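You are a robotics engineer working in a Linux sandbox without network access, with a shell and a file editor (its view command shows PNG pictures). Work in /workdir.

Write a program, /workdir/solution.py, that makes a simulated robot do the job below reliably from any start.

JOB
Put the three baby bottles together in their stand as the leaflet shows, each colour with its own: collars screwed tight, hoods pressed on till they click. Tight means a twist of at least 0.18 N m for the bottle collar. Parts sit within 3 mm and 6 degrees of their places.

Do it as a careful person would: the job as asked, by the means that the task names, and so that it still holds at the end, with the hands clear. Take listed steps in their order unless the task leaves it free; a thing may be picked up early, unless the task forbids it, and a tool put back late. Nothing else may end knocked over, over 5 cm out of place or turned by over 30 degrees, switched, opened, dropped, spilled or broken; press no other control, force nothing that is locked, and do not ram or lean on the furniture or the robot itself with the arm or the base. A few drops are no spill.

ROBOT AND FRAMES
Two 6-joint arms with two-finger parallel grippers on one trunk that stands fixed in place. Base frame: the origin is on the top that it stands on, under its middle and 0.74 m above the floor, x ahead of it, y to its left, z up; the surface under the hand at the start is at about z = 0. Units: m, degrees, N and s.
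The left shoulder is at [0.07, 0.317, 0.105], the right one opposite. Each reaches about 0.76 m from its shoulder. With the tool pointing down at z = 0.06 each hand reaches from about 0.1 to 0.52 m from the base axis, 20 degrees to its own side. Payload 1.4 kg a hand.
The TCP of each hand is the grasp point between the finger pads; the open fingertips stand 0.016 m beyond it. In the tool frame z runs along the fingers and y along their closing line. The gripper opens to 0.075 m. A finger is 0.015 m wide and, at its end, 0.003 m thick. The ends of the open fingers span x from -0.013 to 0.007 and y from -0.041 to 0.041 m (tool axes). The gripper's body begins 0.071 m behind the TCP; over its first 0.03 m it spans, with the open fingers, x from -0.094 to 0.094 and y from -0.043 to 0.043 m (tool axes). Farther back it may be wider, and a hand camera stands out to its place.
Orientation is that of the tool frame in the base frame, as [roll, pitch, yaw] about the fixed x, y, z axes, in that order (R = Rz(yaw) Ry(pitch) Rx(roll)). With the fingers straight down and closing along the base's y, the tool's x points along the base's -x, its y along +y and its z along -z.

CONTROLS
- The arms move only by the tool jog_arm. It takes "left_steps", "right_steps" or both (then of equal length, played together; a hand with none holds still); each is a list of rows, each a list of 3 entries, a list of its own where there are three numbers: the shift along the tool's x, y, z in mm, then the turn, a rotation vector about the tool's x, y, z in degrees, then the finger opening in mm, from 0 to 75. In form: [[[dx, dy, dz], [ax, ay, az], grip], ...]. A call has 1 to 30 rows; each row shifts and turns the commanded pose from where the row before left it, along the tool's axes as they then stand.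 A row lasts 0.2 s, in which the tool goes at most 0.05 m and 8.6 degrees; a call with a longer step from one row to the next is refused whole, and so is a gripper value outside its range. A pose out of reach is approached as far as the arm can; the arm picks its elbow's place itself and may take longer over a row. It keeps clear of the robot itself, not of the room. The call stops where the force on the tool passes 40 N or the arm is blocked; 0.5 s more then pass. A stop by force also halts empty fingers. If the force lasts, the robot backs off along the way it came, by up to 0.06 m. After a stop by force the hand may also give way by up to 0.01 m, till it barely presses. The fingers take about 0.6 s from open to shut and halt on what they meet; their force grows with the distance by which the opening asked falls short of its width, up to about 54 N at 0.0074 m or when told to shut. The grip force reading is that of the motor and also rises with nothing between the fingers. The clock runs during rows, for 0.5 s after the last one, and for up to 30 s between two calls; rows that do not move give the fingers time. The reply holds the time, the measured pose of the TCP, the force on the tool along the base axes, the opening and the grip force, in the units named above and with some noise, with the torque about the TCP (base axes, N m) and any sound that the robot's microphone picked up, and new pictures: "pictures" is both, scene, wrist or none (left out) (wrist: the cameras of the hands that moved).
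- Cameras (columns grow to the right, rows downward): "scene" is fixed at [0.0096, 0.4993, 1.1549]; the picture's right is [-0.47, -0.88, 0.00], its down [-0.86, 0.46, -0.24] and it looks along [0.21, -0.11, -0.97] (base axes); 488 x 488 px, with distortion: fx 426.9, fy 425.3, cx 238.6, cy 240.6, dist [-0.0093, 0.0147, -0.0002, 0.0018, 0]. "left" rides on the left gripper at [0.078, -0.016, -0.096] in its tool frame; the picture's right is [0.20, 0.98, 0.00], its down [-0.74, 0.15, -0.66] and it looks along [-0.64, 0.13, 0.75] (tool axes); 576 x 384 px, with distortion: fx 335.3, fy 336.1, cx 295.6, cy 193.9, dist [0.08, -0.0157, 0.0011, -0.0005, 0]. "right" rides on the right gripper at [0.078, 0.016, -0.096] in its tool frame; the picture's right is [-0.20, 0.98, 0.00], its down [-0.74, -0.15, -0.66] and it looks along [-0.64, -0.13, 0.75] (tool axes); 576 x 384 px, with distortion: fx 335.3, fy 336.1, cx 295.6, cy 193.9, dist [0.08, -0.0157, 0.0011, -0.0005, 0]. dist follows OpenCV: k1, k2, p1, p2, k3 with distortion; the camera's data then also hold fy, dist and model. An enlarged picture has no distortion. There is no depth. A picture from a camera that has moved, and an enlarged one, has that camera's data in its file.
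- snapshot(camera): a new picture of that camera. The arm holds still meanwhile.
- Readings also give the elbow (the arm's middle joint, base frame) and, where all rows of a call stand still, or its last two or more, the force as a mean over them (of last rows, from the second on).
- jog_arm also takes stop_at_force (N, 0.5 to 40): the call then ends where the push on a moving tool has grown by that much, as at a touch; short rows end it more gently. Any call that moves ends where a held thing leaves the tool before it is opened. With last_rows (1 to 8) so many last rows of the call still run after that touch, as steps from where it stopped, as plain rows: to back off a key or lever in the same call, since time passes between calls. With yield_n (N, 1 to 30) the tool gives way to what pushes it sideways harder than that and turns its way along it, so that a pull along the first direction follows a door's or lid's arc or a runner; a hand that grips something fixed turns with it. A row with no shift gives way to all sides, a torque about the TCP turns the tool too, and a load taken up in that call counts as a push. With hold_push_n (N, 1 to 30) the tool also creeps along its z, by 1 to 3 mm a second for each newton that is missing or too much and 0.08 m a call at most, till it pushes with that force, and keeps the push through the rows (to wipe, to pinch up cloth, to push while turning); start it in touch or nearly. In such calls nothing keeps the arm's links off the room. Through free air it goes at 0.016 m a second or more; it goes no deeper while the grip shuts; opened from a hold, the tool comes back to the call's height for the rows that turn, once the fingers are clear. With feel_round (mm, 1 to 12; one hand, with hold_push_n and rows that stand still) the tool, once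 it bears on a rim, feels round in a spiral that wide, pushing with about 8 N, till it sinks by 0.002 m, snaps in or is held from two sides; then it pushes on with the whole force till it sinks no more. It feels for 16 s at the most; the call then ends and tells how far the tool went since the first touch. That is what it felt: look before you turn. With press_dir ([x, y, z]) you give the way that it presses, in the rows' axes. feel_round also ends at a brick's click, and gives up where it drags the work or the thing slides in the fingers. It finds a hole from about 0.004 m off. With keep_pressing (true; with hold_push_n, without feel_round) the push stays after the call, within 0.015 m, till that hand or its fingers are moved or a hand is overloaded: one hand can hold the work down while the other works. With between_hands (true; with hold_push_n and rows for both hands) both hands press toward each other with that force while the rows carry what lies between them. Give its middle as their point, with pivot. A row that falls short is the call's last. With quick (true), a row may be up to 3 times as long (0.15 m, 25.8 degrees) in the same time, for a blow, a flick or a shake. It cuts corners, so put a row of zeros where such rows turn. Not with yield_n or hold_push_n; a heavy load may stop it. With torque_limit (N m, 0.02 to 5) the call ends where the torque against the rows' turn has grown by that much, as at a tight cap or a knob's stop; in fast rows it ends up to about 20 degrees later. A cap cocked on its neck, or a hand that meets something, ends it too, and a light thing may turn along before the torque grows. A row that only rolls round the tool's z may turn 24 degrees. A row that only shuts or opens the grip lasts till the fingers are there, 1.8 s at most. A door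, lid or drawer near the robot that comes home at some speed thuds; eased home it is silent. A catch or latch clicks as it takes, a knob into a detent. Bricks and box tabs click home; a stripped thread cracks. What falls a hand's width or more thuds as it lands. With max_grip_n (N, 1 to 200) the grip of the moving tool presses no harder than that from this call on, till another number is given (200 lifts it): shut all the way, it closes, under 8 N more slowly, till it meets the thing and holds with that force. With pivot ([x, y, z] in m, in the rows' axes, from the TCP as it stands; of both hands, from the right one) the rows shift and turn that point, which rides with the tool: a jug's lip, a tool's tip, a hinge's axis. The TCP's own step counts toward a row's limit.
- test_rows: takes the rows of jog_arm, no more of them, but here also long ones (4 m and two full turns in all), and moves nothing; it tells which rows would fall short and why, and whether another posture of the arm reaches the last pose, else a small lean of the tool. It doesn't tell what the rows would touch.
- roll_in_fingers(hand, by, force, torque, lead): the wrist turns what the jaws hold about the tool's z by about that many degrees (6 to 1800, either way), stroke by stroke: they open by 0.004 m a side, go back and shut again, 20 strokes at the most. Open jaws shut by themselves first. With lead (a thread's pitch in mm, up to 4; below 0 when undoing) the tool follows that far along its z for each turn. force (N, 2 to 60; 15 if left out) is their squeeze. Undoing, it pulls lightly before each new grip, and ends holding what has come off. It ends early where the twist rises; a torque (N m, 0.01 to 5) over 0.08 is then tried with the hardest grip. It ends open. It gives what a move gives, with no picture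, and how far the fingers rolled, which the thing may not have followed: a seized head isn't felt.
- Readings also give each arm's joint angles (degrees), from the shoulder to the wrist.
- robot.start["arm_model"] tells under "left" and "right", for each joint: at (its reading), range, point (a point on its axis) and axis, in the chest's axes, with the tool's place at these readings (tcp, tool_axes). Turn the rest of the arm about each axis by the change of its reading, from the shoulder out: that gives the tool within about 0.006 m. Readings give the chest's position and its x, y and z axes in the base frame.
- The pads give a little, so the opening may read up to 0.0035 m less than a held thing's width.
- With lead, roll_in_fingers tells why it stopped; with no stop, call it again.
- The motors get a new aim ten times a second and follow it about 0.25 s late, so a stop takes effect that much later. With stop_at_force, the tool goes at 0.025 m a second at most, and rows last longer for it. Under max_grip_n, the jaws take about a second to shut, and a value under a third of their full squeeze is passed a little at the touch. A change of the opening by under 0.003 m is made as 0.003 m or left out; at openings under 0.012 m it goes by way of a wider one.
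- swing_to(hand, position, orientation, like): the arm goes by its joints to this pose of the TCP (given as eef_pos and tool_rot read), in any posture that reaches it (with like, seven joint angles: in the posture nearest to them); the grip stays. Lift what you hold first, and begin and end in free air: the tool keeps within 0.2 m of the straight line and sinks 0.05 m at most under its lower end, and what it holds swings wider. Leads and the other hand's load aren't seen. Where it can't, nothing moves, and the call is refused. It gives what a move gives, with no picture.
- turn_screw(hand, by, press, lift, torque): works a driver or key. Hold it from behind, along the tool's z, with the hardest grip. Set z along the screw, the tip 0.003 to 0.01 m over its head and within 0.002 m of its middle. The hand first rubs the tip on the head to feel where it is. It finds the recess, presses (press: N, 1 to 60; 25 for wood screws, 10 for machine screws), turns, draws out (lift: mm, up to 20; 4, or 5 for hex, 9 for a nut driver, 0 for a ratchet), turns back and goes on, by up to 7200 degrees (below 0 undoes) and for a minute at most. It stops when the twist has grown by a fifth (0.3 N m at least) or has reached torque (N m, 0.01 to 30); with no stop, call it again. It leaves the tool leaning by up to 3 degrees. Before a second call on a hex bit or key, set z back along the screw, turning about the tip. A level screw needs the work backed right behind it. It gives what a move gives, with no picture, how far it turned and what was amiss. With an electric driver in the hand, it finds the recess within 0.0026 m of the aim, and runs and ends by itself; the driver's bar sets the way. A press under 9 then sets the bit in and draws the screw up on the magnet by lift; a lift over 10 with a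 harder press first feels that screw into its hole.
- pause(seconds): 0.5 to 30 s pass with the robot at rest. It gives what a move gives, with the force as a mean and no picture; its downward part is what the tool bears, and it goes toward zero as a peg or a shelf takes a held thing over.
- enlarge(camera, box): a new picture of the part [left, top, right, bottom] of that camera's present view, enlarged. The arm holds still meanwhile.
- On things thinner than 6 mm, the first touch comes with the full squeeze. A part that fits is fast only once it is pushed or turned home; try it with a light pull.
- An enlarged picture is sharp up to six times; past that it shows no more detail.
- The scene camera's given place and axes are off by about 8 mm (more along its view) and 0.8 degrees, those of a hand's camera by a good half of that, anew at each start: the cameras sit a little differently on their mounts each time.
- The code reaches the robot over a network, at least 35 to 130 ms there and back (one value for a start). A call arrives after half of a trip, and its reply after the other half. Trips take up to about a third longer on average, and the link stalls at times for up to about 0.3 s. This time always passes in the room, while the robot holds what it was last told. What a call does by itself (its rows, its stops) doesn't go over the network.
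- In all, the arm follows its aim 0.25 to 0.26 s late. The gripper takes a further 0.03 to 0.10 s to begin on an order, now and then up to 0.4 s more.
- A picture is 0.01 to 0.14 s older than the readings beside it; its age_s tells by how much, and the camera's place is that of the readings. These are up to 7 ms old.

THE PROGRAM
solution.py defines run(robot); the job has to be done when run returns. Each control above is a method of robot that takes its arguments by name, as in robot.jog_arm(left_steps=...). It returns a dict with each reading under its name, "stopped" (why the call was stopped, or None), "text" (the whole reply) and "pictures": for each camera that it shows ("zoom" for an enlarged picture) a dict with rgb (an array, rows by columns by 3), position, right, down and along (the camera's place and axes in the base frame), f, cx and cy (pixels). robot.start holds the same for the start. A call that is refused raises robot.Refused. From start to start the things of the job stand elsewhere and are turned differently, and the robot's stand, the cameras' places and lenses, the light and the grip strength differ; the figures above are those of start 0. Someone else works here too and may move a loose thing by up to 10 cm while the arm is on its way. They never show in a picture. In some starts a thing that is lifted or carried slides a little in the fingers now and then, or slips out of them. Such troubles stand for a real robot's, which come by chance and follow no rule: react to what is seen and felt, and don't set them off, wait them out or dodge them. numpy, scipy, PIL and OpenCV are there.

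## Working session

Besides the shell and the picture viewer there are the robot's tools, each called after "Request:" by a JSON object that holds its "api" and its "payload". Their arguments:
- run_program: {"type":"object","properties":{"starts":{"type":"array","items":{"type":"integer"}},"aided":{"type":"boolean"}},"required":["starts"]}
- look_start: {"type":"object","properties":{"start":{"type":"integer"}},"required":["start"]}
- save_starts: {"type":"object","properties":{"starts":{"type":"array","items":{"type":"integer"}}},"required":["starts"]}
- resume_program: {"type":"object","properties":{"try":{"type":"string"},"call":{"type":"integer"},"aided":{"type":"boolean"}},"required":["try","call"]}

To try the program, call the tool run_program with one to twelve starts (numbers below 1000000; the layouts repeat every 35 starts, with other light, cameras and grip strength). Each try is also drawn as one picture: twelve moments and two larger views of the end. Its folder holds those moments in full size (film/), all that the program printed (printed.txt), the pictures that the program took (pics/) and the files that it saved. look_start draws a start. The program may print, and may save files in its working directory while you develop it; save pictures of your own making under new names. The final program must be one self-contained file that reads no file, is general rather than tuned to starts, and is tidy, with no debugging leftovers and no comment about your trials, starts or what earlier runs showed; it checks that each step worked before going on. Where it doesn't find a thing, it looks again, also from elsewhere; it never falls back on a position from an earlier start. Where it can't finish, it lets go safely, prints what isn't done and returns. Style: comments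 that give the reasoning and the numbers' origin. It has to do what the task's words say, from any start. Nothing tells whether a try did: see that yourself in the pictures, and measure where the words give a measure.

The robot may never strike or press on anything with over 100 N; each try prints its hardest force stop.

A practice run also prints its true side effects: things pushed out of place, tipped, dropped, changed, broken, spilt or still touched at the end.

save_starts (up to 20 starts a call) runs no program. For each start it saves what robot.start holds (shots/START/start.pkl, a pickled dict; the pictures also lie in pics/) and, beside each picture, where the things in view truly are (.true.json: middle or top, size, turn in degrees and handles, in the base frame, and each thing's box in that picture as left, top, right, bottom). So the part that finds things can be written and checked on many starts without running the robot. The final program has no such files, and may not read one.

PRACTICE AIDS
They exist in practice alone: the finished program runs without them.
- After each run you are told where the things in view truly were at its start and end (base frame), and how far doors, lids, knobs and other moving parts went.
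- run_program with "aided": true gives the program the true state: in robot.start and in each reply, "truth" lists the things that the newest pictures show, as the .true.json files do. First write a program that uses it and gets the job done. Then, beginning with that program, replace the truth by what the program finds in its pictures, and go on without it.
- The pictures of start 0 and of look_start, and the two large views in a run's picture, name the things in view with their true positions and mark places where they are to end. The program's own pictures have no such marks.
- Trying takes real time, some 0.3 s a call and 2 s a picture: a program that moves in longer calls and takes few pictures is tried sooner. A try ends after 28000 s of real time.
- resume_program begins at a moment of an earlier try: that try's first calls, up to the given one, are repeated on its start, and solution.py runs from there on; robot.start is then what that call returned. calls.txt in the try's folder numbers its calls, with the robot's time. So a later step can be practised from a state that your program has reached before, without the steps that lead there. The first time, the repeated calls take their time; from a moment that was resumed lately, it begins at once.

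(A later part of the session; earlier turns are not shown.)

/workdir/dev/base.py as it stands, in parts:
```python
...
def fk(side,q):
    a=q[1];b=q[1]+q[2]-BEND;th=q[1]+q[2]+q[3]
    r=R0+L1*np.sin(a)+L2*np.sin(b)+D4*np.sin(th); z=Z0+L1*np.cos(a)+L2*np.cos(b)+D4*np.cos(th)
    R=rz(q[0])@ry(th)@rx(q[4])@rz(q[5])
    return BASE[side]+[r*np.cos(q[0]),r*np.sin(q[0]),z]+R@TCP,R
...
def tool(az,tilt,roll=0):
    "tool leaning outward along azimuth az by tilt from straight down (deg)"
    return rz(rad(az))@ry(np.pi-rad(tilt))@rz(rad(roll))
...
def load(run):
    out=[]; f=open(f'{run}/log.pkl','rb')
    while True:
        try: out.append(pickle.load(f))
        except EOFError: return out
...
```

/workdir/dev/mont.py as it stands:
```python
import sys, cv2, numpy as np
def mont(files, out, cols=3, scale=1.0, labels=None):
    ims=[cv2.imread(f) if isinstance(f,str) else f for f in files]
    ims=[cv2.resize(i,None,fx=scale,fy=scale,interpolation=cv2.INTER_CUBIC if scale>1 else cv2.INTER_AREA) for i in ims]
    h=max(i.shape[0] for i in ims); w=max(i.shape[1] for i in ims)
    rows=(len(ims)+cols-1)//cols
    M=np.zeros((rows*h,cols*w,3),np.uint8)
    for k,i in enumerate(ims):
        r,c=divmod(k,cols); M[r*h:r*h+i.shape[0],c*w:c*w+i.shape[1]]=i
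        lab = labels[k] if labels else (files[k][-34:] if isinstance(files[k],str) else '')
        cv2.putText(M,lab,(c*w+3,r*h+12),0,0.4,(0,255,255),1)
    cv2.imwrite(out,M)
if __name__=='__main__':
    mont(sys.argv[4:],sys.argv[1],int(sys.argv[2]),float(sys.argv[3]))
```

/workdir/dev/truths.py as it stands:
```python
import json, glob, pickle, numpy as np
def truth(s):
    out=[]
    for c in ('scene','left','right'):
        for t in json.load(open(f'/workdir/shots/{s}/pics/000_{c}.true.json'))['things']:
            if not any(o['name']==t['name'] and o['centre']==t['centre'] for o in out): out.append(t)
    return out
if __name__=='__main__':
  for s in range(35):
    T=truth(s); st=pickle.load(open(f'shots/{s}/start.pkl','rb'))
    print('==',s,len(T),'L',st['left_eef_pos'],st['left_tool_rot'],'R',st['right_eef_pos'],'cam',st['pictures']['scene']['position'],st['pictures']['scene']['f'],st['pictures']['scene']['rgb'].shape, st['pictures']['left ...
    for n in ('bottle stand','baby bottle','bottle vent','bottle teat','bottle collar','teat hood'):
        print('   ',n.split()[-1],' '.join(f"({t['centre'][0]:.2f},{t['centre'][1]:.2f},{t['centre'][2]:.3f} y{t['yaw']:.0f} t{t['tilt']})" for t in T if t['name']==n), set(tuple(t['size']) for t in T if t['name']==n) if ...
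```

```bash
cd /workdir; ls runs/006_start*/pics; python3 dev/mont.py v/a.png 3 1.0 runs/004_start1/pics/011_zoom.png runs/006_start1/pics/00[1-2]_zoom.png runs/006_start2/pics/00[1-2]_zoom.png runs/006_start30/pics/001_zoom.png
```

```text
runs/006_start1/pics:
000_left.json
000_left.png
000_right.json
000_right.png
000_scene.json
000_scene.png
001_zoom.json
001_zoom.png
002_zoom.json
002_zoom.png
003_zoom.json
003_zoom.png
004_zoom.json
004_zoom.png
005_zoom.json
005_zoom.png
006_zoom.json
006_zoom.png
007_zoom.json
007_zoom.png
008_zoom.json
008_zoom.png
009_zoom.json
009_zoom.png
010_zoom.json
010_zoom.png
011_zoom.json
011_zoom.png
012_zoom.json
012_zoom.png
013_zoom.json
013_zoom.png
014_zoom.json
014_zoom.png
015_zoom.json
015_zoom.png
016_zoom.json
016_zoom.png

runs/006_start2/pics:
000_left.json
000_left.png
000_right.json
000_right.png
000_scene.json
000_scene.png
001_zoom.json
001_zoom.png
002_zoom.json
002_zoom.png
003_zoom.json
003_zoom.png
004_zoom.json
004_zoom.png
005_zoom.json
005_zoom.png
006_zoom.json
006_zoom.png
007_zoom.json
007_zoom.png
008_zoom.json
008_zoom.png
009_zoom.json
009_zoom.png
010_zoom.json
010_zoom.png
011_zoom.json
011_zoom.png
012_zoom.json
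012_zoom.png
013_zoom.json
013_zoom.png
014_zoom.json
014_zoom.png
015_zoom.json
015_zoom.png
016_zoom.json
016_zoom.png
017_zoom.json
017_zoom.png

runs/006_start30/pics:
000_left.json
000_left.png
000_right.json
000_right.png
000_scene.json
000_scene.png
001_zoom.json
001_zoom.png
002_zoom.json
002_zoom.png
003_zoom.json
003_zoom.png
004_zoom.json
004_zoom.png
005_zoom.json
005_zoom.png
006_zoom.json
006_zoom.png
007_zoom.json
007_zoom.png
008_zoom.json
008_zoom.png
009_zoom.json
009_zoom.png
010_zoom.json
010_zoom.png
011_zoom.json
011_zoom.png
012_zoom.json
012_zoom.png
013_zoom.json
013_zoom.png
014_zoom.json
014_zoom.png
015_zoom.json
015_zoom.png
016_zoom.json
016_zoom.png
017_zoom.json
017_zoom.png
```

View /workdir/v/a.png

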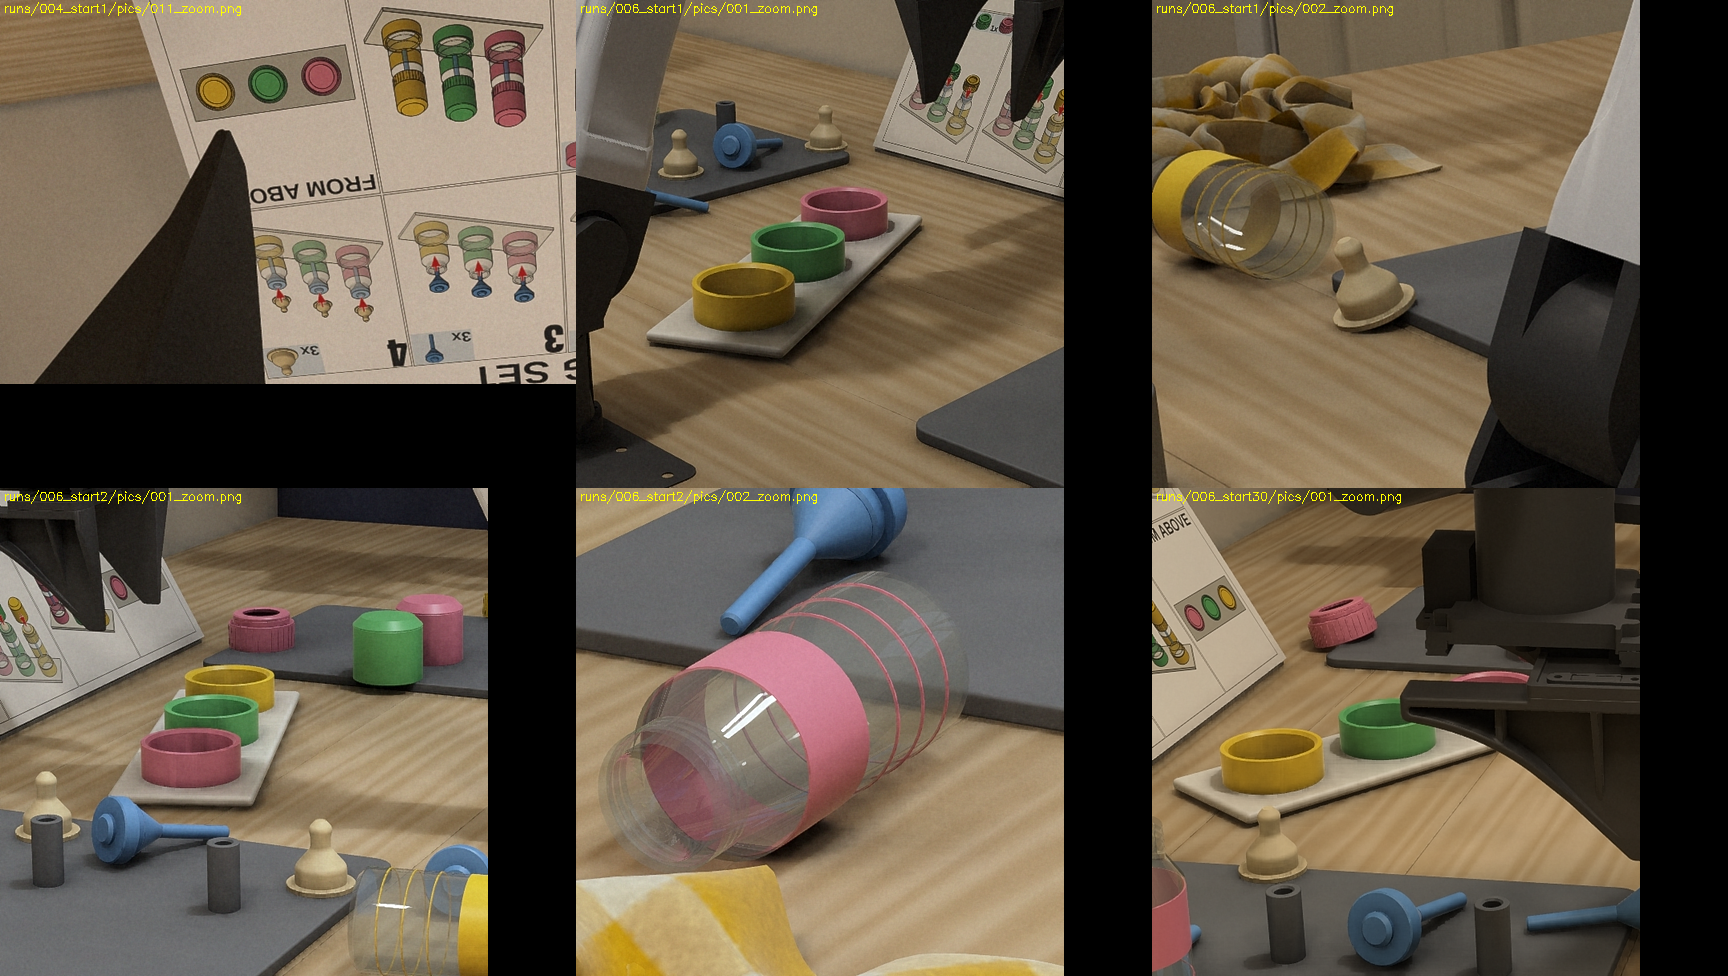

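```bash
mkdir -p /workdir/src; cd /workdir/src; cat > 00_head.py <<'E'
import cv2
import numpy as np
from scipy.spatial.transform import Rotation

rad, deg, norm = np.radians, np.degrees, np.linalg.norm
UP = np.array([0., 0., 1.])
SIDES = ("left", "right")


class Trouble(Exception):
    """A step did not come out as it should; the caller looks again and tries anew."""


# ------------------------------------------------------------------------------ geometry

def unit(v):
    return v / np.maximum(norm(v, axis=-1, keepdims=True), 1e-12)


def about(axis, angle):
    """Rotation matrices round coordinate axis 0, 1 or 2."""
    angle = np.asarray(angle, float)
    i, j = (axis + 1) % 3, (axis + 2) % 3
    R = np.zeros(angle.shape + (3, 3))
    R[..., axis, axis] = 1
    R[..., i, i] = R[..., j, j] = np.cos(angle)
    R[..., j, i] = np.sin(angle)
    R[..., i, j] = -R[..., j, i]
    return R


def turn(vector):
    return Rotation.from_rotvec(vector).as_matrix()


def turn_of(R):
    return Rotation.from_matrix(R).as_rotvec()


def apply(R, v):
    return (R @ np.asarray(v)[..., None])[..., 0]


def angle_between(a, b):
    return np.arccos(np.clip(np.sum(a * b, -1), -1, 1))


def swing(a, b):
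    """The least rotation that takes direction a to direction b."""
    return turn(unit(np.cross(a, b) + 1e-12) * angle_between(a, b))


def frame(axis):
    """Some right-handed frame whose z is the axis."""
    x = unit(np.cross([0., 1, 0] if abs(axis[1]) < .9 else [1., 0, 0], axis))
    return np.column_stack([x, np.cross(axis, x), axis])


def leaning(azimuth, lean, roll=0.):
    """Tool that points down, leant toward the azimuth; at roll 0 its camera is underneath."""
    return about(2, azimuth) @ about(1, np.pi - np.asarray(lean)) @ about(2, roll)


def ramp(x, low, high):
    return np.clip((x - low) / (high - low), 0, 1)
E
cat > 10_kin.py <<'E'


# ------------------------------------------------------------------------------ kinematics
# Lengths and ranges are those of robot.start["arm_model"], with the angles counted so that
# both arms are alike: R = Rz(q0) Ry(q1 + q2 + q3) Rx(q4) Rz(q5).

BASE = {"left": np.array([.06, .3, 0]), "right": np.array([.06, -.3, 0])}
SHOULDER_OUT, SHOULDER_UP = .02, .105
UPPER_ARM, FOREARM, FOREARM_BEND, WRIST = .264, .25226, rad(13.76), .074
TCP = np.array([.044, 0, .1663])                    # from the wrist point, in tool axes
LOWEST = {"left": rad([-173, -88, 2, -88, -88, -118]), "right": rad([-148, -88, 2, -88, -88, -118])}
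HIGHEST = {"left": rad([148, 118, 175, 88, 88, 118]), "right": rad([173, 118, 175, 88, 88, 118])}


def chain(side, q):
    """A point on each joint's axis, the six axes and the tool's axes, for any stack of postures."""
    q = np.asarray(q)
    heading = about(2, q[..., 0])
    pitch = q[..., 1] + q[..., 2] + q[..., 3]
    points = [BASE[side] + 0 * q[..., :3], BASE[side] + heading @ [SHOULDER_OUT, 0, SHOULDER_UP]]
    for length, lean in ((UPPER_ARM, q[..., 1]), (FOREARM, q[..., 1] + q[..., 2] - FOREARM_BEND),
                         (WRIST, pitch)):
        points.append(points[-1] + length * (heading @ about(1, lean))[..., 2])
    wrist = heading @ about(1, pitch)
    R = wrist @ about(0, q[..., 4]) @ about(2, q[..., 5])
    axes = [heading[..., 2]] + 3 * [heading[..., 1]] + [wrist[..., 0], R[..., 2]]
    return np.stack(points + points[-1:], -2), np.stack(axes, -2), R


def forward(side, q):
    points, _, R = chain(side, q)
    return points[..., 5, :] + R @ TCP, R


def inverse(side, p, R):
    """The elbow-up posture for a tool pose; NaN where the wrist is out of reach."""
    w = p - R @ TCP - BASE[side]
    heading = np.arctan2(w[..., 1], w[..., 0])
    M = about(2, -heading) @ R
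    pitch = np.arctan2(M[..., 0, 2], M[..., 2, 2]) % (2 * np.pi)
    r = np.hypot(w[..., 0], w[..., 1]) - SHOULDER_OUT - WRIST * np.sin(pitch)
    z = w[..., 2] - SHOULDER_UP - WRIST * np.cos(pitch)
    c = (r * r + z * z - UPPER_ARM ** 2 - FOREARM ** 2) / (2 * UPPER_ARM * FOREARM)
    bend = np.where(abs(c) < 1, np.arccos(np.clip(c, -1, 1)), np.nan)
    lean = np.arctan2(r, z) - np.arctan2(FOREARM * np.sin(bend), UPPER_ARM + FOREARM * c)
    elbow = bend + FOREARM_BEND
    return np.stack([heading, lean, elbow, pitch - lean - elbow,
                     -np.arcsin(np.clip(M[..., 1, 2], -1, 1)),
                     np.arctan2(M[..., 1, 0], M[..., 1, 1])], -1)


def jacobian(side, q, point):
    """Shift of a point that rides on the tool (rows 0-2) and the tool's turn (3-5) per joint."""
    points, axes, _ = chain(side, q)
    return np.concatenate([np.cross(axes, point[..., None, :] - points), axes], -1).swapaxes(-1, -2)


def weight_torque(side, q):
    """Torque of the arm's weight on each joint. The masses (kg) are rough ones for an arm of
    this size: they only give the sag its shape, its amount is fitted."""
    points, axes, R = chain(side, q)
    middles = (points[..., 1:5, :] + points[..., 2:, :]) / 2
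    middles = np.concatenate([middles, (points[..., 5, :] + R @ [.005, 0, .07])[..., None, :]], -2)
    weights = -9.81 * np.array([1.47, .98, .47, .4, .7])
    carried = np.triu(np.ones((6, 6)))[:, 1:] * weights
    lever = carried @ middles - carried.sum(1)[:, None] * points
    return np.sum(axes * np.cross(lever, UP), -1)
E
cd /workdir; cat > dev/mk.py <<'E'
"concatenate src modules -> dev/S.py (importable)"
import glob
def build(): return ''.join(open(f).read() for f in sorted(glob.glob('/workdir/src/[0-9]*.py')))
if __name__=='__main__': open('/workdir/dev/S.py','w').write(build())
E
python3 dev/mk.py; cat > dev/t.py <<'E'
import S, base, numpy as np
from base import *
Z=np.array([0,0,1.])
rng=np.random.default_rng(0)
for i in range(3):
    q=rad([10,30,70,50,20,40])+rng.normal(size=6)*.2
    p,R=S.forward('left',q); print(abs(p-fk('left',q)[0]).max(),abs(S.inverse('left',p,R)-q).max(),S.weight_torque('left',q).round(2))
Q=q+rng.normal(size=(4,5,6))*.1; p,R=S.forward('left',Q); print(abs(S.inverse('left',p,R)-Q).max(),S.weight_torque('left',Q).shape,S.jacobian('left',Q,p).shape)
E
cd dev; python3 t.py; ls /tmp/*.pkl; python3 err.py | head -70
```

```text
0.0 2.220446049250313e-16 [ 0.    9.69  5.63  0.54 -0.08 -0.  ]
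0.0 4.440892098500626e-16 [ 0.00e+00  1.16e+01  6.04e+00  9.40e-01 -6.00e-02 -1.00e-02]
0.0 4.440892098500626e-16 [ 0.    9.87  5.94  1.17 -0.05 -0.01]
1.1102230246251565e-15 (4, 5, 6) (4, 5, 6, 6)
/tmp/det.pkl
/tmp/fing.pkl
/tmp/obs.pkl
right cam given [ 78.85  15.61 -96.87] [0.72 0.57 0.4 ]
off [ 0.4  -1.05  1.54 -1.75  1.01 -1.74] mount [ 5.46 -6.91 -6.05] [-0.39 -0.41  0.12] comp [ 0.  0.  0. -0.  0. -0.] rms 1.9723480477273028 0.8864517352017984
off [ 0.54 -1.27 -1.37 -0.5   1.12 -1.6 ] mount [ 3.29 -6.57 -3.27] [-0.48  0.03  0.11] comp [-0.    0.11  0.32  0.28  1.84 -2.62] rms 1.6298226173261061 0.8743652902947185
4 [-21. -33. 108.  82. -14.  33.] g [ 0.37  5.01  0.55  0.12 -0.01] dq [ 1.51 -2.19  1.49 -1.16  1.98 -0.89] tcp [-3.95 -0.56 -3.1 ] 0.39
5 [ -2.  -4.  82.  81.   5. 107.] g [ 4.55  5.13  0.53 -0.01 -0.01] dq [ 0.49 -1.39  1.02 -0.78  1.1  -1.74] tcp [-3.88  0.01  2.03] 0.61
5 [-60. -41. 122.  78. -32.  46.] g [-0.37  5.17  0.45  0.26 -0.02] dq [-1.58 -1.51  0.67  0.34  0.33 -3.8 ] tcp [-6.53 -0.18 -3.23] 0.45
4 [-55.  -3. 108.  81. -40.  64.] g [ 4.5   4.94 -0.16  0.33 -0.01] dq [-0.51 -0.64  0.81 -0.55  0.94 -3.26] tcp [-5.53 -0.11 -3.91] 0.42
3 [-60. -20. 116.  80. -46.  26.] g [ 2.19  5.1   0.06  0.35 -0.02] dq [ 0.05 -1.43  1.38 -1.01  1.22 -2.24] tcp [-4.43  1.35 -6.53] 0.19
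3 [-61.  -2. 111.  82. -46.  44.] g [ 4.47  4.84 -0.24  0.36 -0.01] dq [-0.61 -0.55  0.96 -0.45  0.9  -3.91] tcp [-6.32  0.77 -5.4 ] 0.42
5 [-63. -25. 115.  82. -37.  57.] g [ 1.46  5.11  0.17  0.31 -0.02] dq [-1.83 -0.07  0.31  0.69  0.23 -5.01] tcp [-7.12 -1.52 -3.44] 0.41
4 [-14. -10.  96.  80.  -5.  49.] g [ 3.71  5.18  0.33  0.07 -0.01] dq [ 0.75 -1.58  1.19 -1.03  1.45 -1.27] tcp [-3.14 -0.88 -0.3 ] 0.36
4 [ 31.  -7. 111.  79.  55. -99.] g [ 4.04  5.05 -0.05 -0.41 -0.01] dq [ 1.07 -1.13  0.35  0.05  0.73 -0.71] tcp [-1.86  3.32  4.74] 0.45
4 [ 2. -5. 92. 82.  8. 37.] g [ 4.4   5.13  0.24 -0.05  0.  ] dq [ 1.58 -1.67  1.41 -1.05  1.73 -0.98] tcp [-2.87  1.05  0.67] 0.52
3 [-47. -52. 139.  49. -36. 101.] g [-0.85  5.82  0.93  0.22 -0.02] dq [-1.55 -1.88  0.4   0.89 -0.5  -3.36] tcp [-6.12  1.27 -0.06] 0.41
6 [  4. -28.  97.  84.  14. 109.] g [ 0.91  4.87  0.65 -0.07 -0.02] dq [ 1.61 -1.18  0.55 -0.32  1.65 -0.78] tcp [-3.39  1.32  1.5 ] 0.48
5 [-10. -30. 104.  73.  -6.  96.] g [ 0.95  5.2   0.8   0.07 -0.02] dq [ 0.82 -0.99  0.13 -0.16  1.55 -1.38] tcp [-3.34 -0.35  1.49] 0.42
4 [-56. -49. 130.  66. -32.  90.] g [-1.03  5.43  0.74  0.24 -0.02] dq [-1.96 -1.19  0.33  0.53 -0.34 -3.81] tcp [-5.29 -0.28 -1.12] 0.31
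4 [-49. -35. 129.  58. -40.  70.] g [ 0.79  5.62  0.59  0.3  -0.02] dq [-1.14 -1.34  0.73  0.37  0.35 -3.17] tcp [-6.02 -0.62 -2.96] 0.38
4 [-32.   0.  94.  82. -21.  94.] g [ 5.15  5.13  0.11  0.21 -0.  ] dq [-0.05 -0.97  0.94 -0.88  0.98 -2.19] tcp [-3.53 -0.83 -1.43] 0.4
5 [-47. -49. 114.  83. -33.  51.] g [-1.77  4.67  0.71  0.24 -0.02] dq [-4.27 -1.63  0.34  1.64 -1.34 -6.13] tcp [-7.74 -1.06 -2.89] 0.74
5 [-20. -39. 116.  67. -16.  90.] g [ 0.04  5.39  0.83  0.14 -0.02] dq [ 0.2  -1.25  0.21  0.    1.1  -1.88] tcp [-4.25 -0.69  0.54] 0.48
6 [ 17. -35. 106.  81.  11. 110.] g [ 0.1   4.98  0.69 -0.05 -0.02] dq [ 2.46 -1.39  1.08 -0.67  2.46 -0.23] tcp [-3.01  0.77 -0.6 ] 1.14
3 [ 16. -22. 121.  75.  46. -91.] g [ 1.99  5.23  0.15 -0.37  0.  ] dq [ 1.42 -2.25  1.49 -0.61  0.97 -1.02] tcp [-2.75  2.56  2.3 ] 0.34
5 [  22.    1.  107.   80.   53. -107.] g [ 5.04  4.92 -0.16 -0.4  -0.01] dq [ 0.69 -1.67  0.71 -0.68  0.38 -1.42] tcp [-1.45  2.64  4.76] 0.35
left cam given [ 77.62 -15.82 -94.98] [0.75 0.76 0.35]
off [ 0.34  0.07 -0.44  1.38 -0.89 -1.08] mount [0.31 1.01 1.96] [-0.6  -0.19 -0.06] comp [ 0.  0. -0. -0.  0. -0.] rms 4.098103149832677 1.396695567139982
off [ 0.37  0.21 -1.78  1.78 -0.9  -0.94] mount [0.37 1.98 2.13] [-0.48 -0.15 -0.08] comp [ 0.    0.01  0.19 -0.26  0.3  -0.9 ] rms 4.063175989540724 1.2862062267380145
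5 [-32. -32. 108.  81. -15.  56.] g [ 0.52  5.04  0.55  0.14 -0.02] dq [-2.4  -0.33 -0.77  2.85 -2.52 -3.93] tcp [-9.6   4.01  3.47] 1.16
3 [ 10. -24. 109.  85.  46. -80.] g [ 1.54  5.05  0.23 -0.37  0.01] dq [-0.27 -0.84  0.29  0.43 -1.41 -1.98] tcp [-2.74  0.66 -2.45] 0.62
5 [ 28. -27. 112.  76.  55. -99.] g [ 1.43  5.24  0.39 -0.39  0.01] dq [-1.35 -1.11 -0.4   0.22 -2.01 -3.32] tcp [-1.96 -3.28  0.33] 1.04
5 [  35.   -3.  109.   84.   56. -108.] g [ 4.4   4.91 -0.19 -0.41 -0.01] dq [-4.61  0.64  1.38 -5.17 -1.09 -8.66] tcp [ 11.68 -13.91 -14.73] 5.26
3 [  23.  -15.  104.   76.   51. -102.] g [ 3.13  5.26  0.31 -0.38  0.  ] dq [-2.68 -0.48 -2.57  0.99 -3.3  -4.31] tcp [ 0.34 -6.87  5.84] 0.76
4 [  15.  -48.  120.   72.   40. -104.] g [-1.2   5.12  0.78 -0.27  0.02] dq [-10.26  -2.    -2.27  -0.82  -9.81 -10.53] tcp [-5.51 -8.06  6.28] 1.11
3 [-63.  12.  91.  74. -38.  90.] g [ 6.87  5.17  0.08  0.32 -0.  ] dq [-0.54  0.52  0.21  1.14 -1.86 -2.26] tcp [-1.6   3.62  0.46] 0.66
4 [ -63.   11.   71.   84.  -14. -104.] g [6.74 5.1  0.37 0.08 0.01] dq [-1.42  2.72 -2.97  3.07 -2.79 -2.62] tcp [ 0.46 -2.06 -4.33] 1.82
3 [-31.  -9.  92.  81.  13. -88.] g [ 3.8   5.16  0.39 -0.14  0.01] dq [ 0.64 -0.05 -0.99  2.08 -0.64 -0.85] tcp [-1.19  6.16  2.45] 0.63
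3 [ -0.   6.  85.  84.  35. -64.] g [ 5.96  5.07  0.09 -0.3   0.01] dq [ 1.36 -0.5   0.13  1.62 -0.16 -0.37] tcp [-3.53  6.99  1.72] 1.41
3 [ -38.  -31.  108.   65.    0. -105.] g [ 1.13  5.47  0.89 -0.03  0.02] dq [-0.26  0.02 -1.57  2.74 -1.17 -1.82] tcp [-2.66  5.42  3.13] 0.77
5 [  10.  -50.  127.   59.   42. -114.] g [-1.02  5.48  0.91 -0.25  0.01] dq [ 0.52  0.87 -1.18  1.64 -0.82 -0.74] tcp [1.9  3.57 0.  ] 0.78
```

```bash
cd /workdir; cat > dev/t.py <<'E'
from truths import *
import collections
names=collections.Counter()
for s in range(35):
    T=truth(s); st=[t for t in T if t['name']=='bottle stand'][0]
    for t in T: names[t['name']]+=1
    print(s,'stand',st['centre'][:2],*[(t['name'][:8],t['centre'],t['yaw'],t['tilt']) for t in T if t['name'] in('leaflet','yellow towel','drying board')])
print(names); print([t for t in truth(0) if t['name'] in('leaflet','yellow towel','drying board')])
E
cd dev; python3 t.py
```

```text
0 stand [0.337, 0.267]Traceback (most recent call last):
  File "/workdir/dev/t.py", line 7, in <module>
    print(s,'stand',st['centre'][:2],*[(t['name'][:8],t['centre'],t['yaw'],t['tilt']) for t in T if t['name'] in('leaflet','yellow towel','drying board')])
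                                                                  ~^^^^^^^
KeyError: 'yaw'
```

```bash
cd /workdir/dev; sed -i "s/t\['yaw'\],t\['tilt'\]/t.get('yaw'),t.get('tilt')/" t.py; python3 t.py
```

```text
0 stand [0.337, 0.267]
1 stand [0.311, -0.221] ('drying b', [0.375, 0.085, 0.022], -90.0, 0) ('yellow t', [0.284, 0.496, 0.015], None, None)
2 stand [0.374, 0.225] ('drying b', [0.325, -0.095, 0.004], -90.0, 0)
3 stand [0.36, 0.314]
4 stand [0.312, 0.228]
5 stand [0.416, -0.289]
6 stand [0.356, 0.161]
7 stand [0.313, 0.235]
8 stand [0.39, 0.202]
9 stand [0.418, -0.152]
10 stand [0.376, -0.027]
11 stand [0.354, -0.032] ('drying b', [0.375, 0.285, 0.022], -90.0, 0) ('drying b', [0.361, -0.351, 0.004], -79.0, 0)
12 stand [0.35, 0.293] ('drying b', [0.375, 0.585, 0.022], -90.0, 0)
13 stand [0.262, 0.272] ('leaflet', [0.557, 0.262, 0.133], -92.0, 0) ('drying b', [0.258, -0.046, 0.004], -98.0, 0) ('drying b', [0.275, 0.592, 0.022], -92.0, 0)
14 stand [0.4, -0.225] ('drying b', [0.375, 0.085, 0.022], -90.0, 0)
15 stand [0.322, 0.112] ('drying b', [0.32, 0.491, 0.022], -102.0, 0)
16 stand [0.384, -0.101] ('drying b', [0.368, 0.329, 0.022], -89.0, 0)
17 stand [0.347, 0.172] ('drying b', [0.383, -0.245, 0.004], -91.0, 0)
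18 stand [0.332, 0.06]
19 stand [0.385, 0.194]
20 stand [0.367, 0.23]
21 stand [0.328, 0.212]
22 stand [0.321, 0.164] ('drying b', [0.322, -0.15, 0.004], -87.0, 0) ('drying b', [0.325, 0.485, 0.022], -90.0, 0)
23 stand [0.375, 0.157]
24 stand [0.296, 0.119]
25 stand [0.32, -0.088]
26 stand [0.328, -0.014] ('drying b', [0.375, 0.285, 0.022], -90.0, 0)
27 stand [0.326, -0.14] ('drying b', [0.379, 0.186, 0.022], -92.0, 0) ('drying b', [0.374, -0.459, 0.004], -92.0, 0)
28 stand [0.279, 0.203]
29 stand [0.378, 0.036] ('drying b', [0.346, -0.253, 0.004], -99.0, 0)
30 stand [0.425, 0.161] ('drying b', [0.379, -0.146, 0.004], -92.0, 0)
31 stand [0.296, -0.042]
32 stand [0.406, 0.252] ('drying b', [0.375, 0.585, 0.022], -90.0, 0)
33 stand [0.423, -0.255] ('drying b', [0.375, 0.085, 0.022], -90.0, 0)
34 stand [0.354, 0.158]
Counter({'baby bottle': 103, 'teat hood': 102, 'bottle collar': 101, 'bottle vent': 99, 'bottle teat': 98, 'bottle stand': 35, 'drying board': 20, 'yellow towel': 1, 'leaflet': 1})
[]
```

```bash
cd /workdir/src; cat > 15_parts.py <<'E'


# ------------------------------------------------------------------------------ the parts
# Every part is a solid of revolution. OUTLINE: (radius, height) in mm up its opaque skin,
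# measured on enlarged pictures. BULK: cylinders (radius, from, to) in mm that enclose it.
# A part's place is the middle of its foot, its axis points to its top.

OUTLINE = {
    "bottle": [(26, 54.7), (26, 82.6)],              # the rest of it is clear plastic
    "vent": [(0, 0), (3, 0), (4, 1), (4, 47.3), (15, 66.8), (15, 71), (18.4, 71), (18.4, 79.3),
             (8.6, 79.3), (8.6, 83), (0, 83)],
    "teat": [(0, 0), (18.5, 0), (18.5, 2.5), (13.8, 2.5), (13.8, 10.2), (12.9, 13), (6.4, 20.6),
             (5.2, 24), (6.2, 31.5), (5.6, 33.8), (3, 36.6), (0, 37)],
    "collar": [(20, 0), (25.4, 0), (26.1, 1.2), (26.1, 18.8), (25.5, 19.4), (22.3, 19.4), (22.5, 25.7),
               (21.6, 26.7), (14.5, 26.7), (14.5, 24.7), (20, 24.7), (20, 0)],
    "hood": [(0, 0), (25.8, 0), (25.8, 40.7), (19.8, 46.6), (0, 46.6)],
    "ring": [(26.5, 0), (31, 0), (31, 23), (27.7, 23), (26.5, 21.4), (26.5, 0)]}
BULK = {"bottle": [(26, 0, 92), (19, 92, 110)], "vent": [(4.5, 0, 50), (11, 50, 61), (18.5, 61, 83)],
        "teat": [(18.5, 0, 2.5), (14, 0, 17), (6.5, 17, 37)], "collar": [(26.1, 0, 27)],
        "hood": [(26, 0, 47)], "ring": [(31, -8, 23)], "peg": [(8.5, -44, 0)]}
BOARD = .008                                        # thickness of the boards and the stand's plate


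class Thing:
    def __init__(self, kind, colour, place, axis):
        self.kind, self.colour, self.place, self.axis = kind, colour, place, axis

    def __str__(self):
        return f"{self.colour} {self.kind}"

    def at(self, height):
        return self.place + height * self.axis
E
cat > 40_plan.py <<'E'


# ------------------------------------------------------------------------------ keeping clear
# The hand is a heap of balls in tool axes, the things in the room are cylinders.

# Sections through a finger in mm, from its outline in the hand's pictures: z, least and most x,
# and how far its inner and outer face lie beyond half the opening.
FINGER = np.array([(16, -5.1, 6, 0, 2.7), (9.4, -11.7, 6, 0, 3.9), (-10.9, -30.2, 6.1, .9, 7.5),
                   (-48.6, -66.2, 6, 3.6, 23.3), (-57, -90, 7, 3, 27)])


def finger_balls():
    balls = []
    for z in (14.5, 10.5, 5, -2, -10, -20, -33, -48):
        x0, x1, y0, y1 = (np.interp(-z, -FINGER[:, 0], FINGER[:, i]) for i in (1, 2, 3, 4))
        r = (y1 - y0) / 2
        count = int((x1 - x0 - 2 * r) / max(5, 1.5 * r)) + 2
        balls += [(x, y0 + r, z, r) for x in np.linspace(x0 + r, x1 - r, count)]
    return np.array(balls) / 1000


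FINGER_BALLS = finger_balls()


def hand_balls(side, opening, load=None):
    """Fingers, body, camera stalk and whatever is held (a Thing in tool axes): rows x, y, z, r."""
    y = .016 if side == "right" else -.016
    finger = FINGER_BALLS + [0, opening / 2, 0, 0]
    balls = [finger, finger * [1, -1, 1, 1],
             [(x, s * .028, -.075, .018) for x in (-.078, -.044, -.01) for s in (-1, 0, 1)],
             [(-.044, 0, z, .045) for z in (-.11, -.14, -.17)],
             [(.082, y, -.1, .019), (.055, y / 2, -.11, .016), (.025, 0, -.115, .018)]]
    for r, low, high in BULK[load.kind] if load else ():
        heights = np.linspace(low + r / 2, high - r / 2, int((high - low) / max(r, 12)) + 1)
        balls.append([(*load.at(h / 1000), 1.1 * r / 1000) for h in heights])
    return np.concatenate(balls)


def link_balls(side, q):
    """Balls along the upper arm, forearm and wrist, in the base frame."""
    points = chain(side, q)[0]
    along = np.array([.25, .5, .75, 1])[:, None]
    balls = [points[..., i, None, :] * (1 - along) + points[..., i + 1, None, :] * along for i in (1, 2)]
    return np.concatenate(balls + [points[..., 4:5, :]], -2), np.full(9, .045)


class Room:
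    """What an arm has to keep clear of."""

    def __init__(self, things, rods, leaflet):
        rows = [(*t.at((low + high) / 2000), *t.axis, r / 1000, (high - low) / 2000)
                for t in things for r, low, high in BULK[t.kind]]
        rows += [(*(a + b) / 2, *unit(b - a), r, norm(b - a) / 2) for a, b, r in rods]
        self.solids, self.leaflet = np.array(rows), leaflet

    def gap(self, points, radii, most=.04):
        """The least free space (up to `most`) round each set of balls in a stack; not the table's."""
        x_foot, y_low, y_high = self.leaflet
        x, y, z = np.moveaxis(points, -1, 0)
        gaps = np.maximum(np.maximum((x_foot - x) * .87 + z * .5, z - .28), np.maximum(y_low - y, y - y_high))
        gaps = np.minimum(gaps - radii, most).reshape(-1)
        flat, radii = points.reshape(-1, 3), np.broadcast_to(radii, x.shape).reshape(-1)
        reach = np.hypot(self.solids[:, 6], self.solids[:, 7]) + most
        apart = (flat * flat).sum(1)[:, None] - 2 * flat @ self.solids[:, :3].T + (self.solids[:, :3] ** 2).sum(1)
        i, j = np.nonzero(apart < (reach + radii[:, None]) ** 2)
        v, solid = flat[i] - self.solids[j, :3], self.solids[j]
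        h = (v * solid[:, 3:6]).sum(1)
        out, over = np.sqrt(np.maximum(apart[i, j] - h * h, 0)) - solid[:, 6], abs(h) - solid[:, 7]
        d = np.minimum(np.maximum(out, over), 0) + np.hypot(np.maximum(out, 0), np.maximum(over, 0))
        np.minimum.at(gaps, i, d - radii[i])
        return gaps.reshape(x.shape).min(-1)

    def gap_at(self, side, q, balls, floor=BOARD):
        """Free space round arm and hand in each posture: to things, table and the arm's own foot."""
        p, R = forward(side, q)
        hand = p[..., None, :] + balls[:, :3] @ R.swapaxes(-1, -2)
        links, thickness = link_balls(side, q)
        points, radii = np.concatenate([hand, links], -2), np.r_[balls[:, 3], thickness]
        own = np.hypot(norm(hand[..., :2] - BASE[side][:2], axis=-1), np.maximum(hand[..., 2] - .11, 0)) - .06
        for k in range(3):
            own = np.minimum(own, norm(hand - links[..., k, None, :], axis=-1) - .04)
        return np.minimum(np.minimum(self.gap(points, radii), (own - balls[:, 3]).min(-1)),
                          (points[..., 2] - radii).min(-1) - floor)


def steps_between(side, q0, q1, shift, angle):
    """Postures on the joints' straight way, no farther apart than a shift and a turn of the tool."""
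    fine = np.linspace(0, 1, 25)
    p, R = forward(side, q0 + fine[:, None] * (q1 - q0))
    cost = np.maximum(norm(np.diff(p, axis=0), axis=1) / shift,
                      norm(turn_of(R[:-1].swapaxes(1, 2) @ R[1:]), axis=1) / angle)
    cost = np.r_[0, np.cumsum(np.maximum(cost, abs(q1 - q0).max() / 24 / (1.5 * angle)) + 1e-9)]
    t = np.interp(np.linspace(0, cost[-1], int(cost[-1]) + 2), cost, fine)
    return q0 + t[1:, None] * (q1 - q0)


def route(side, q0, q1, room, balls, margin=.025):
    """Corners of a way with `margin` of free space; near its ends, with what the ends have."""
    ends = room.gap_at(side, np.array([q0, q1]), balls)
    tips = forward(side, np.array([q0, q1]))[0]

    def clear(a, b):
        q = steps_between(side, a, b, .015, .1)
        away = norm(forward(side, q)[0][:, None] - tips, axis=-1)
        return (room.gap_at(side, q, balls) >= np.minimum((ends - .002 + .15 * away).min(1), margin)).all()

    if clear(q0, q1):
        return [q1]
    # Corners are drawn round the straight way, with the arm raised more often than not.
    chance = np.random.default_rng(0)
    corners = q0 + chance.uniform(-.1, 1.1, (500, 1)) * (q1 - q0)
    corners += chance.uniform(.15, 1, (500, 1)) * chance.normal([0, -.3, -.2, -.1, 0, 0], [.3, .4, .4, .4, .25, .25], (500, 6))
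    corners = corners[((corners > LOWEST[side] + .08) & (corners < HIGHEST[side] - .08)).all(1)]
    corners = corners[room.gap_at(side, corners, balls) > margin]
    corners = corners[np.argsort(norm(corners - q0, axis=1) + norm(corners - q1, axis=1))][:120]
    firsts, seconds = [], []
    for q in corners:
        out, back = clear(q0, q), clear(q, q1)
        if out and back:
            return [q, q1]
        for a, b in [(q, b) for b in seconds[:3] if out] + [(a, q) for a in firsts[:3] if back]:
            if clear(a, b):
                return [a, b, q1]
        firsts += [q] * int(out)
        seconds += [q] * int(back)
    raise Trouble(f"no free way for the {side} arm")
E
cat > 45_arm.py <<'E'


# ------------------------------------------------------------------------------ driving an arm

class Arm:
    """One arm. Poses and postures are the true ones, that is the readings put right by `faults`."""

    def __init__(self, robot, side):
        self.robot, self.side = robot, side
        self.faults = np.zeros(len(FAULT_SPREAD))
        self.slack = np.zeros(6)                    # which flank of its play each joint rests on
        self.grip, self.load = .075, None
        self.read(robot.start)
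        self.aim = self.motors.copy()               # the posture that the motors were last given

    def read(self, reply):
        self.reply = reply
        R = Rotation.from_euler("xyz", self.reading("tool_rot"), degrees=True).as_matrix()
        j = self.reading("joint angles")
        coarse = rad([j[0], j[1], j[3], j[4], j[5] - 90, j[6]])
        if self.side == "left":
            coarse *= [-1, 1, 1, 1, -1, -1]
        # The pose is given more finely than the joint angles are.
        fine = inverse(self.side, self.reading("eef_pos"), R)
        self.motors = fine if abs(fine - coarse).max() < .02 else coarse
        self.opening = float(self.reading("opening"))

    def reading(self, name):
        return np.array(self.reply[f"{self.side}_{name}"])

    def posture(self):
        return self.motors + joint_error(self.side, self.motors, self.slack, self.faults)

    def pose(self):
        return forward(self.side, self.posture())

    def motors_for(self, q):
        return q - joint_error(self.side, q - self.faults[OFFSET], 0, self.faults)

    def leeway(self, q):
        """How far (rad) each posture of a stack is from the ends of the joints; -1 if there is none."""
        m = self.motors_for(q)
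        room = np.minimum(m - LOWEST[self.side], HIGHEST[self.side] - m)
        room[..., 2] = np.minimum(room[..., 2], m[..., 2] - FOREARM_BEND - rad(12))     # arm stretched
        return np.nan_to_num(room.min(-1), nan=-1)

    def balls(self, opening=None):
        return hand_balls(self.side, self.opening if opening is None else opening, self.load)

    def play(self, aims, rest=0, **options):
        """Send the motors through these postures; True if nothing stopped them."""
        aims = np.array([self.aim, *aims] + rest * [aims[-1] if len(aims) else self.aim])
        p, R = forward(self.side, aims)
        back = R[:-1].swapaxes(1, 2)
        rows = [[shift.tolist(), angle.tolist(), 1000 * self.grip] for shift, angle in
                zip(1000 * apply(back, np.diff(p, axis=0)), deg(turn_of(back @ R[1:])))]
        before = self.motors
        for first in range(0, len(rows), 30):
            self.read(self.robot.jog_arm(**{f"{self.side}_steps": rows[first:first + 30]}, **options))
            if self.reply["stopped"]:
                break
        stopped = bool(self.reply["stopped"])
        # A joint rests on the flank that its last sizeable move pushed it to.
        way = np.r_[[before], [] if stopped else aims[1:].reshape(-1, 6)].reshape(-1, 6) if not stopped else before[None]
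        for j in range(6):
            far = np.nonzero(abs(way[:, j] - self.motors[j]) > rad(1))[0]
            moved = self.motors[j] - way[far[-1] if len(far) else 0, j]
            self.slack[j] = np.clip(self.slack[j] - moved / rad(.2), -1, 1)
        self.aim = self.motors.copy() if stopped else aims[-1]
        return not stopped

    def follow(self, corners, pace=1., **options):
        """Go through true postures, each joint straight from one to the next."""
        aims = [self.aim]
        for q in corners:
            aims += list(steps_between(self.side, aims[-1], self.motors_for(q), .046 * pace, rad(8) * pace))
        # Half steps at both ends keep the start and the stop soft.
        if len(aims) > 3:
            aims = [aims[0], .6 * aims[0] + .4 * aims[1], *aims[1:-1], .3 * aims[-2] + .7 * aims[-1], aims[-1]]
        return self.play(aims[1:], **options)

    def line(self, p, R, step=.01):
        """True postures along the straight line from here to a pose."""
        p0, R0 = self.pose()
        w = turn_of(R @ R0.T)
        t = np.linspace(0, 1, int(max(norm(p - p0) / step, norm(w) / (5 * step))) + 2)[1:, None]
        return inverse(self.side, p0 + t * (p - p0), turn(t * w) @ R0)

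    def slide(self, p, R, step=.015, **options):
        """Move straight to a pose, `step` in each row."""
        q = self.line(p, R, step)
        if self.leeway(q).min() < -.02:
            raise Trouble(f"the {self.side} arm does not reach")
        # The motors' present lag behind their aim is carried at first and let go along the way.
        lag = (self.aim - self.motors_for(self.posture())) * np.linspace(1, 0, len(q) + 1)[1:, None]
        return self.play(self.motors_for(q) + lag, **options)

    def trim(self, p, R, within=.0007, tries=3):
        """Friction leaves the tool short of its aim: aim beyond by what is missing."""
        goal = inverse(self.side, p, R)
        for _ in range(tries):
            now, R_now = self.pose()
            if norm(now - p) < within and norm(turn_of(R_now.T @ R)) < 15 * within or np.isnan(goal).any():
                break
            self.play([self.aim + np.clip(.9 * (goal - self.posture()), -.025, .025)], rest=1)

    def set_grip(self, opening, force=200):
        self.grip = opening
        self.play([], rest=1, max_grip_n=force)
E
cat > 30_map.py <<'E'


# ------------------------------------------------------------------------------ the arms' faults
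# What separates an arm's readings from the truth, and the size to expect of each: the joints'
# zero offsets, their sag per N m, half their play, and the shift and turn of the camera's mount.

OFFSET, SAG, PLAY, MOUNT_SHIFT, MOUNT_TURN = (slice(a, b) for a, b in ((0, 6), (6, 12), (12, 18), (18, 21), (21, 24)))
FAULT_SPREAD = np.r_[rad([2] * 6), rad([1e-3, .15, .2, .5, 1, 1e-3]), rad([.15] * 6), [.005] * 3, rad([.5] * 3)]


def joint_error(side, motors, slack, faults):
    return faults[..., OFFSET] + faults[..., SAG] * weight_torque(side, motors) + faults[..., PLAY] * slack
E
cd /workdir; python3 dev/mk.py; python3 - <<'E'
import pickle,sys
sys.path.insert(0,'/workdir/dev')
from truths import *
for t in truth(1): print(t)
D=pickle.load(open('/tmp/det.pkl','rb')); T={}
for d in D:
    for t in d[2]['truth']: T[t['name'],tuple(t['centre'])]=t
for t in T.values(): print({k:v for k,v in t.items() if k!='box'})
E
```

```text
{'name': 'bottle stand', 'centre': [0.311, -0.221, 0.016], 'size': [0.27, 0.09, 0.031], 'yaw': -153.0, 'tilt': 0, 'foot_top_z': [0.0, 0.031], 'box': [158, 241, 240, 292]}
{'name': 'bottle teat', 'centre': [0.202, 0.136, 0.023], 'size': [0.037, 0.037, 0.037], 'yaw': 79.0, 'tilt': 18, 'foot_top_z': [-0.001, 0.048], 'box': [81, 232, 94, 248]}
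{'name': 'baby bottle', 'centre': [0.455, 0.182, 0.063], 'size': [0.052, 0.052, 0.11], 'yaw': 14.0, 'tilt': 0, 'foot_top_z': [0.008, 0.118]}
{'name': 'bottle vent', 'centre': [0.325, -0.038, 0.017], 'size': [0.037, 0.037, 0.083], 'yaw': -119.0, 'tilt': 72, 'foot_top_z': [-0.014, 0.047], 'box': [158, 241, 177, 250]}
{'name': 'bottle teat', 'centre': [0.392, 0.021, 0.027], 'size': [0.037, 0.037, 0.037], 'yaw': 151.0, 'tilt': 0, 'foot_top_z': [0.008, 0.045], 'box': [162, 225, 176, 240]}
{'name': 'baby bottle', 'centre': [0.206, 0.277, 0.026], 'size': [0.052, 0.052, 0.11], 'yaw': 4.0, 'tilt': 90, 'foot_top_z': [-0.011, 0.063], 'box': [48, 218, 81, 240]}
{'name': 'bottle vent', 'centre': [0.465, 0.014, 0.02], 'size': [0.037, 0.037, 0.083], 'yaw': -56.0, 'tilt': 78, 'foot_top_z': [-0.014, 0.055], 'box': [178, 223, 199, 236]}
{'name': 'bottle teat', 'centre': [0.53, -0.002, 0.027], 'size': [0.037, 0.037, 0.037], 'yaw': -52.0, 'tilt': 0, 'foot_top_z': [0.008, 0.045], 'box': [205, 218, 218, 232]}
{'name': 'bottle collar', 'centre': [0.48, -0.435, 0.022], 'size': [0.052, 0.052, 0.027], 'yaw': -71.0, 'tilt': 0, 'foot_top_z': [0.008, 0.035], 'box': [312, 255, 337, 274]}
{'name': 'teat hood', 'centre': [0.375, -0.646, 0.032], 'size': [0.052, 0.052, 0.047], 'yaw': 25.0, 'tilt': 0, 'foot_top_z': [0.008, 0.055], 'box': [375, 285, 409, 321]}
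{'name': 'bottle collar', 'centre': [0.276, -0.575, 0.022], 'size': [0.052, 0.052, 0.027], 'yaw': 8.0, 'tilt': 0, 'foot_top_z': [0.008, 0.035], 'box': [308, 300, 341, 327]}
{'name': 'teat hood', 'centre': [0.449, -0.54, 0.032], 'size': [0.052, 0.052, 0.047], 'yaw': 101.0, 'tilt': 0, 'foot_top_z': [0.008, 0.055], 'box': [346, 261, 375, 292]}
{'name': 'bottle collar', 'centre': [0.4, -0.426, 0.021], 'size': [0.052, 0.052, 0.027], 'yaw': -10.0, 'tilt': 18, 'foot_top_z': [-0.002, 0.044], 'box': [287, 264, 313, 283]}
{'name': 'teat hood', 'centre': [0.185, -0.662, 0.028], 'size': [0.052, 0.052, 0.047], 'yaw': 166.0, 'tilt': 10, 'foot_top_z': [-0.001, 0.057], 'box': [320, 326, 358, 373]}
{'name': 'drying board', 'centre': [0.375, 0.085, 0.022], 'size': [0.24, 0.32, 0.044], 'yaw': -90.0, 'tilt': 0, 'foot_top_z': [0.0, 0.044], 'box': [80, 217, 219, 252]}
{'name': 'yellow towel', 'centre': [0.284, 0.496, 0.015], 'corners': [[0.179, 0.369, 0.001], [0.37, 0.378, 0.002], [0.381, 0.619, 0.001], [0.188, 0.613, 0.001]], 'top_z': 0.044, 'own_corners': [[0.179, 0.369, 0.001], [0.37, 0.378, 0.002], [0.381, 0.619, 0.001], [0.188, 0.613, 0.001]], 'lies_open': 0.33, 'box': [21, 201, 98, 232]}
{'name': 'bottle stand', 'centre': [0.311, -0.221, 0.016], 'size': [0.27, 0.09, 0.031], 'yaw': -153.0, 'tilt': 0, 'foot_top_z': [0.0, 0.031]}
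{'name': 'baby bottle', 'centre': [0.315, 0.039, 0.063], 'size': [0.052, 0.052, 0.11], 'yaw': -84.0, 'tilt': 0, 'foot_top_z': [0.008, 0.118]}
{'name': 'bottle teat', 'centre': [0.202, 0.136, 0.023], 'size': [0.037, 0.037, 0.037], 'yaw': 79.0, 'tilt': 18, 'foot_top_z': [-0.001, 0.048]}
{'name': 'baby bottle', 'centre': [0.455, 0.182, 0.063], 'size': [0.052, 0.052, 0.11], 'yaw': 14.0, 'tilt': 0, 'foot_top_z': [0.008, 0.118]}
{'name': 'bottle vent', 'centre': [0.325, -0.038, 0.017], 'size': [0.037, 0.037, 0.083], 'yaw': -119.0, 'tilt': 72, 'foot_top_z': [-0.014, 0.047]}
{'name': 'bottle teat', 'centre': [0.392, 0.021, 0.027], 'size': [0.037, 0.037, 0.037], 'yaw': 151.0, 'tilt': 0, 'foot_top_z': [0.008, 0.045]}
{'name': 'baby bottle', 'centre': [0.206, 0.277, 0.026], 'size': [0.052, 0.052, 0.11], 'yaw': 4.0, 'tilt': 90, 'foot_top_z': [-0.011, 0.063]}
{'name': 'bottle vent', 'centre': [0.465, 0.014, 0.02], 'size': [0.037, 0.037, 0.083], 'yaw': -56.0, 'tilt': 78, 'foot_top_z': [-0.014, 0.055]}
{'name': 'bottle teat', 'centre': [0.53, -0.002, 0.027], 'size': [0.037, 0.037, 0.037], 'yaw': -52.0, 'tilt': 0, 'foot_top_z': [0.008, 0.045]}
{'name': 'bottle collar', 'centre': [0.48, -0.435, 0.022], 'size': [0.052, 0.052, 0.027], 'yaw': -71.0, 'tilt': 0, 'foot_top_z': [0.008, 0.035]}
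{'name': 'teat hood', 'centre': [0.375, -0.646, 0.032], 'size': [0.052, 0.052, 0.047], 'yaw': 25.0, 'tilt': 0, 'foot_top_z': [0.008, 0.055]}
{'name': 'bottle collar', 'centre': [0.276, -0.575, 0.022], 'size': [0.052, 0.052, 0.027], 'yaw': 8.0, 'tilt': 0, 'foot_top_z': [0.008, 0.035]}
{'name': 'teat hood', 'centre': [0.449, -0.54, 0.032], 'size': [0.052, 0.052, 0.047], 'yaw': 101.0, 'tilt': 0, 'foot_top_z': [0.008, 0.055]}
{'name': 'bottle collar', 'centre': [0.4, -0.426, 0.021], 'size': [0.052, 0.052, 0.027], 'yaw': -10.0, 'tilt': 18, 'foot_top_z': [-0.002, 0.044]}
{'name': 'teat hood', 'centre': [0.185, -0.662, 0.028], 'size': [0.052, 0.052, 0.047], 'yaw': 166.0, 'tilt': 10, 'foot_top_z': [-0.001, 0.057]}
{'name': 'leaflet', 'centre': [0.665, -0.23, 0.133], 'size': [0.42, 0.193, 0.265], 'yaw': -90.0, 'tilt': 0, 'foot_top_z': [0.0, 0.265]}
{'name': 'bottle vent', 'centre': [0.245, -0.053, 0.017], 'size': [0.037, 0.037, 0.083], 'yaw': 168.0, 'tilt': 72, 'foot_top_z': [-0.014, 0.047]}
{'name': 'drying board', 'centre': [0.375, 0.085, 0.022], 'size': [0.24, 0.32, 0.044], 'yaw': -90.0, 'tilt': 0, 'foot_top_z': [0.0, 0.044]}
```

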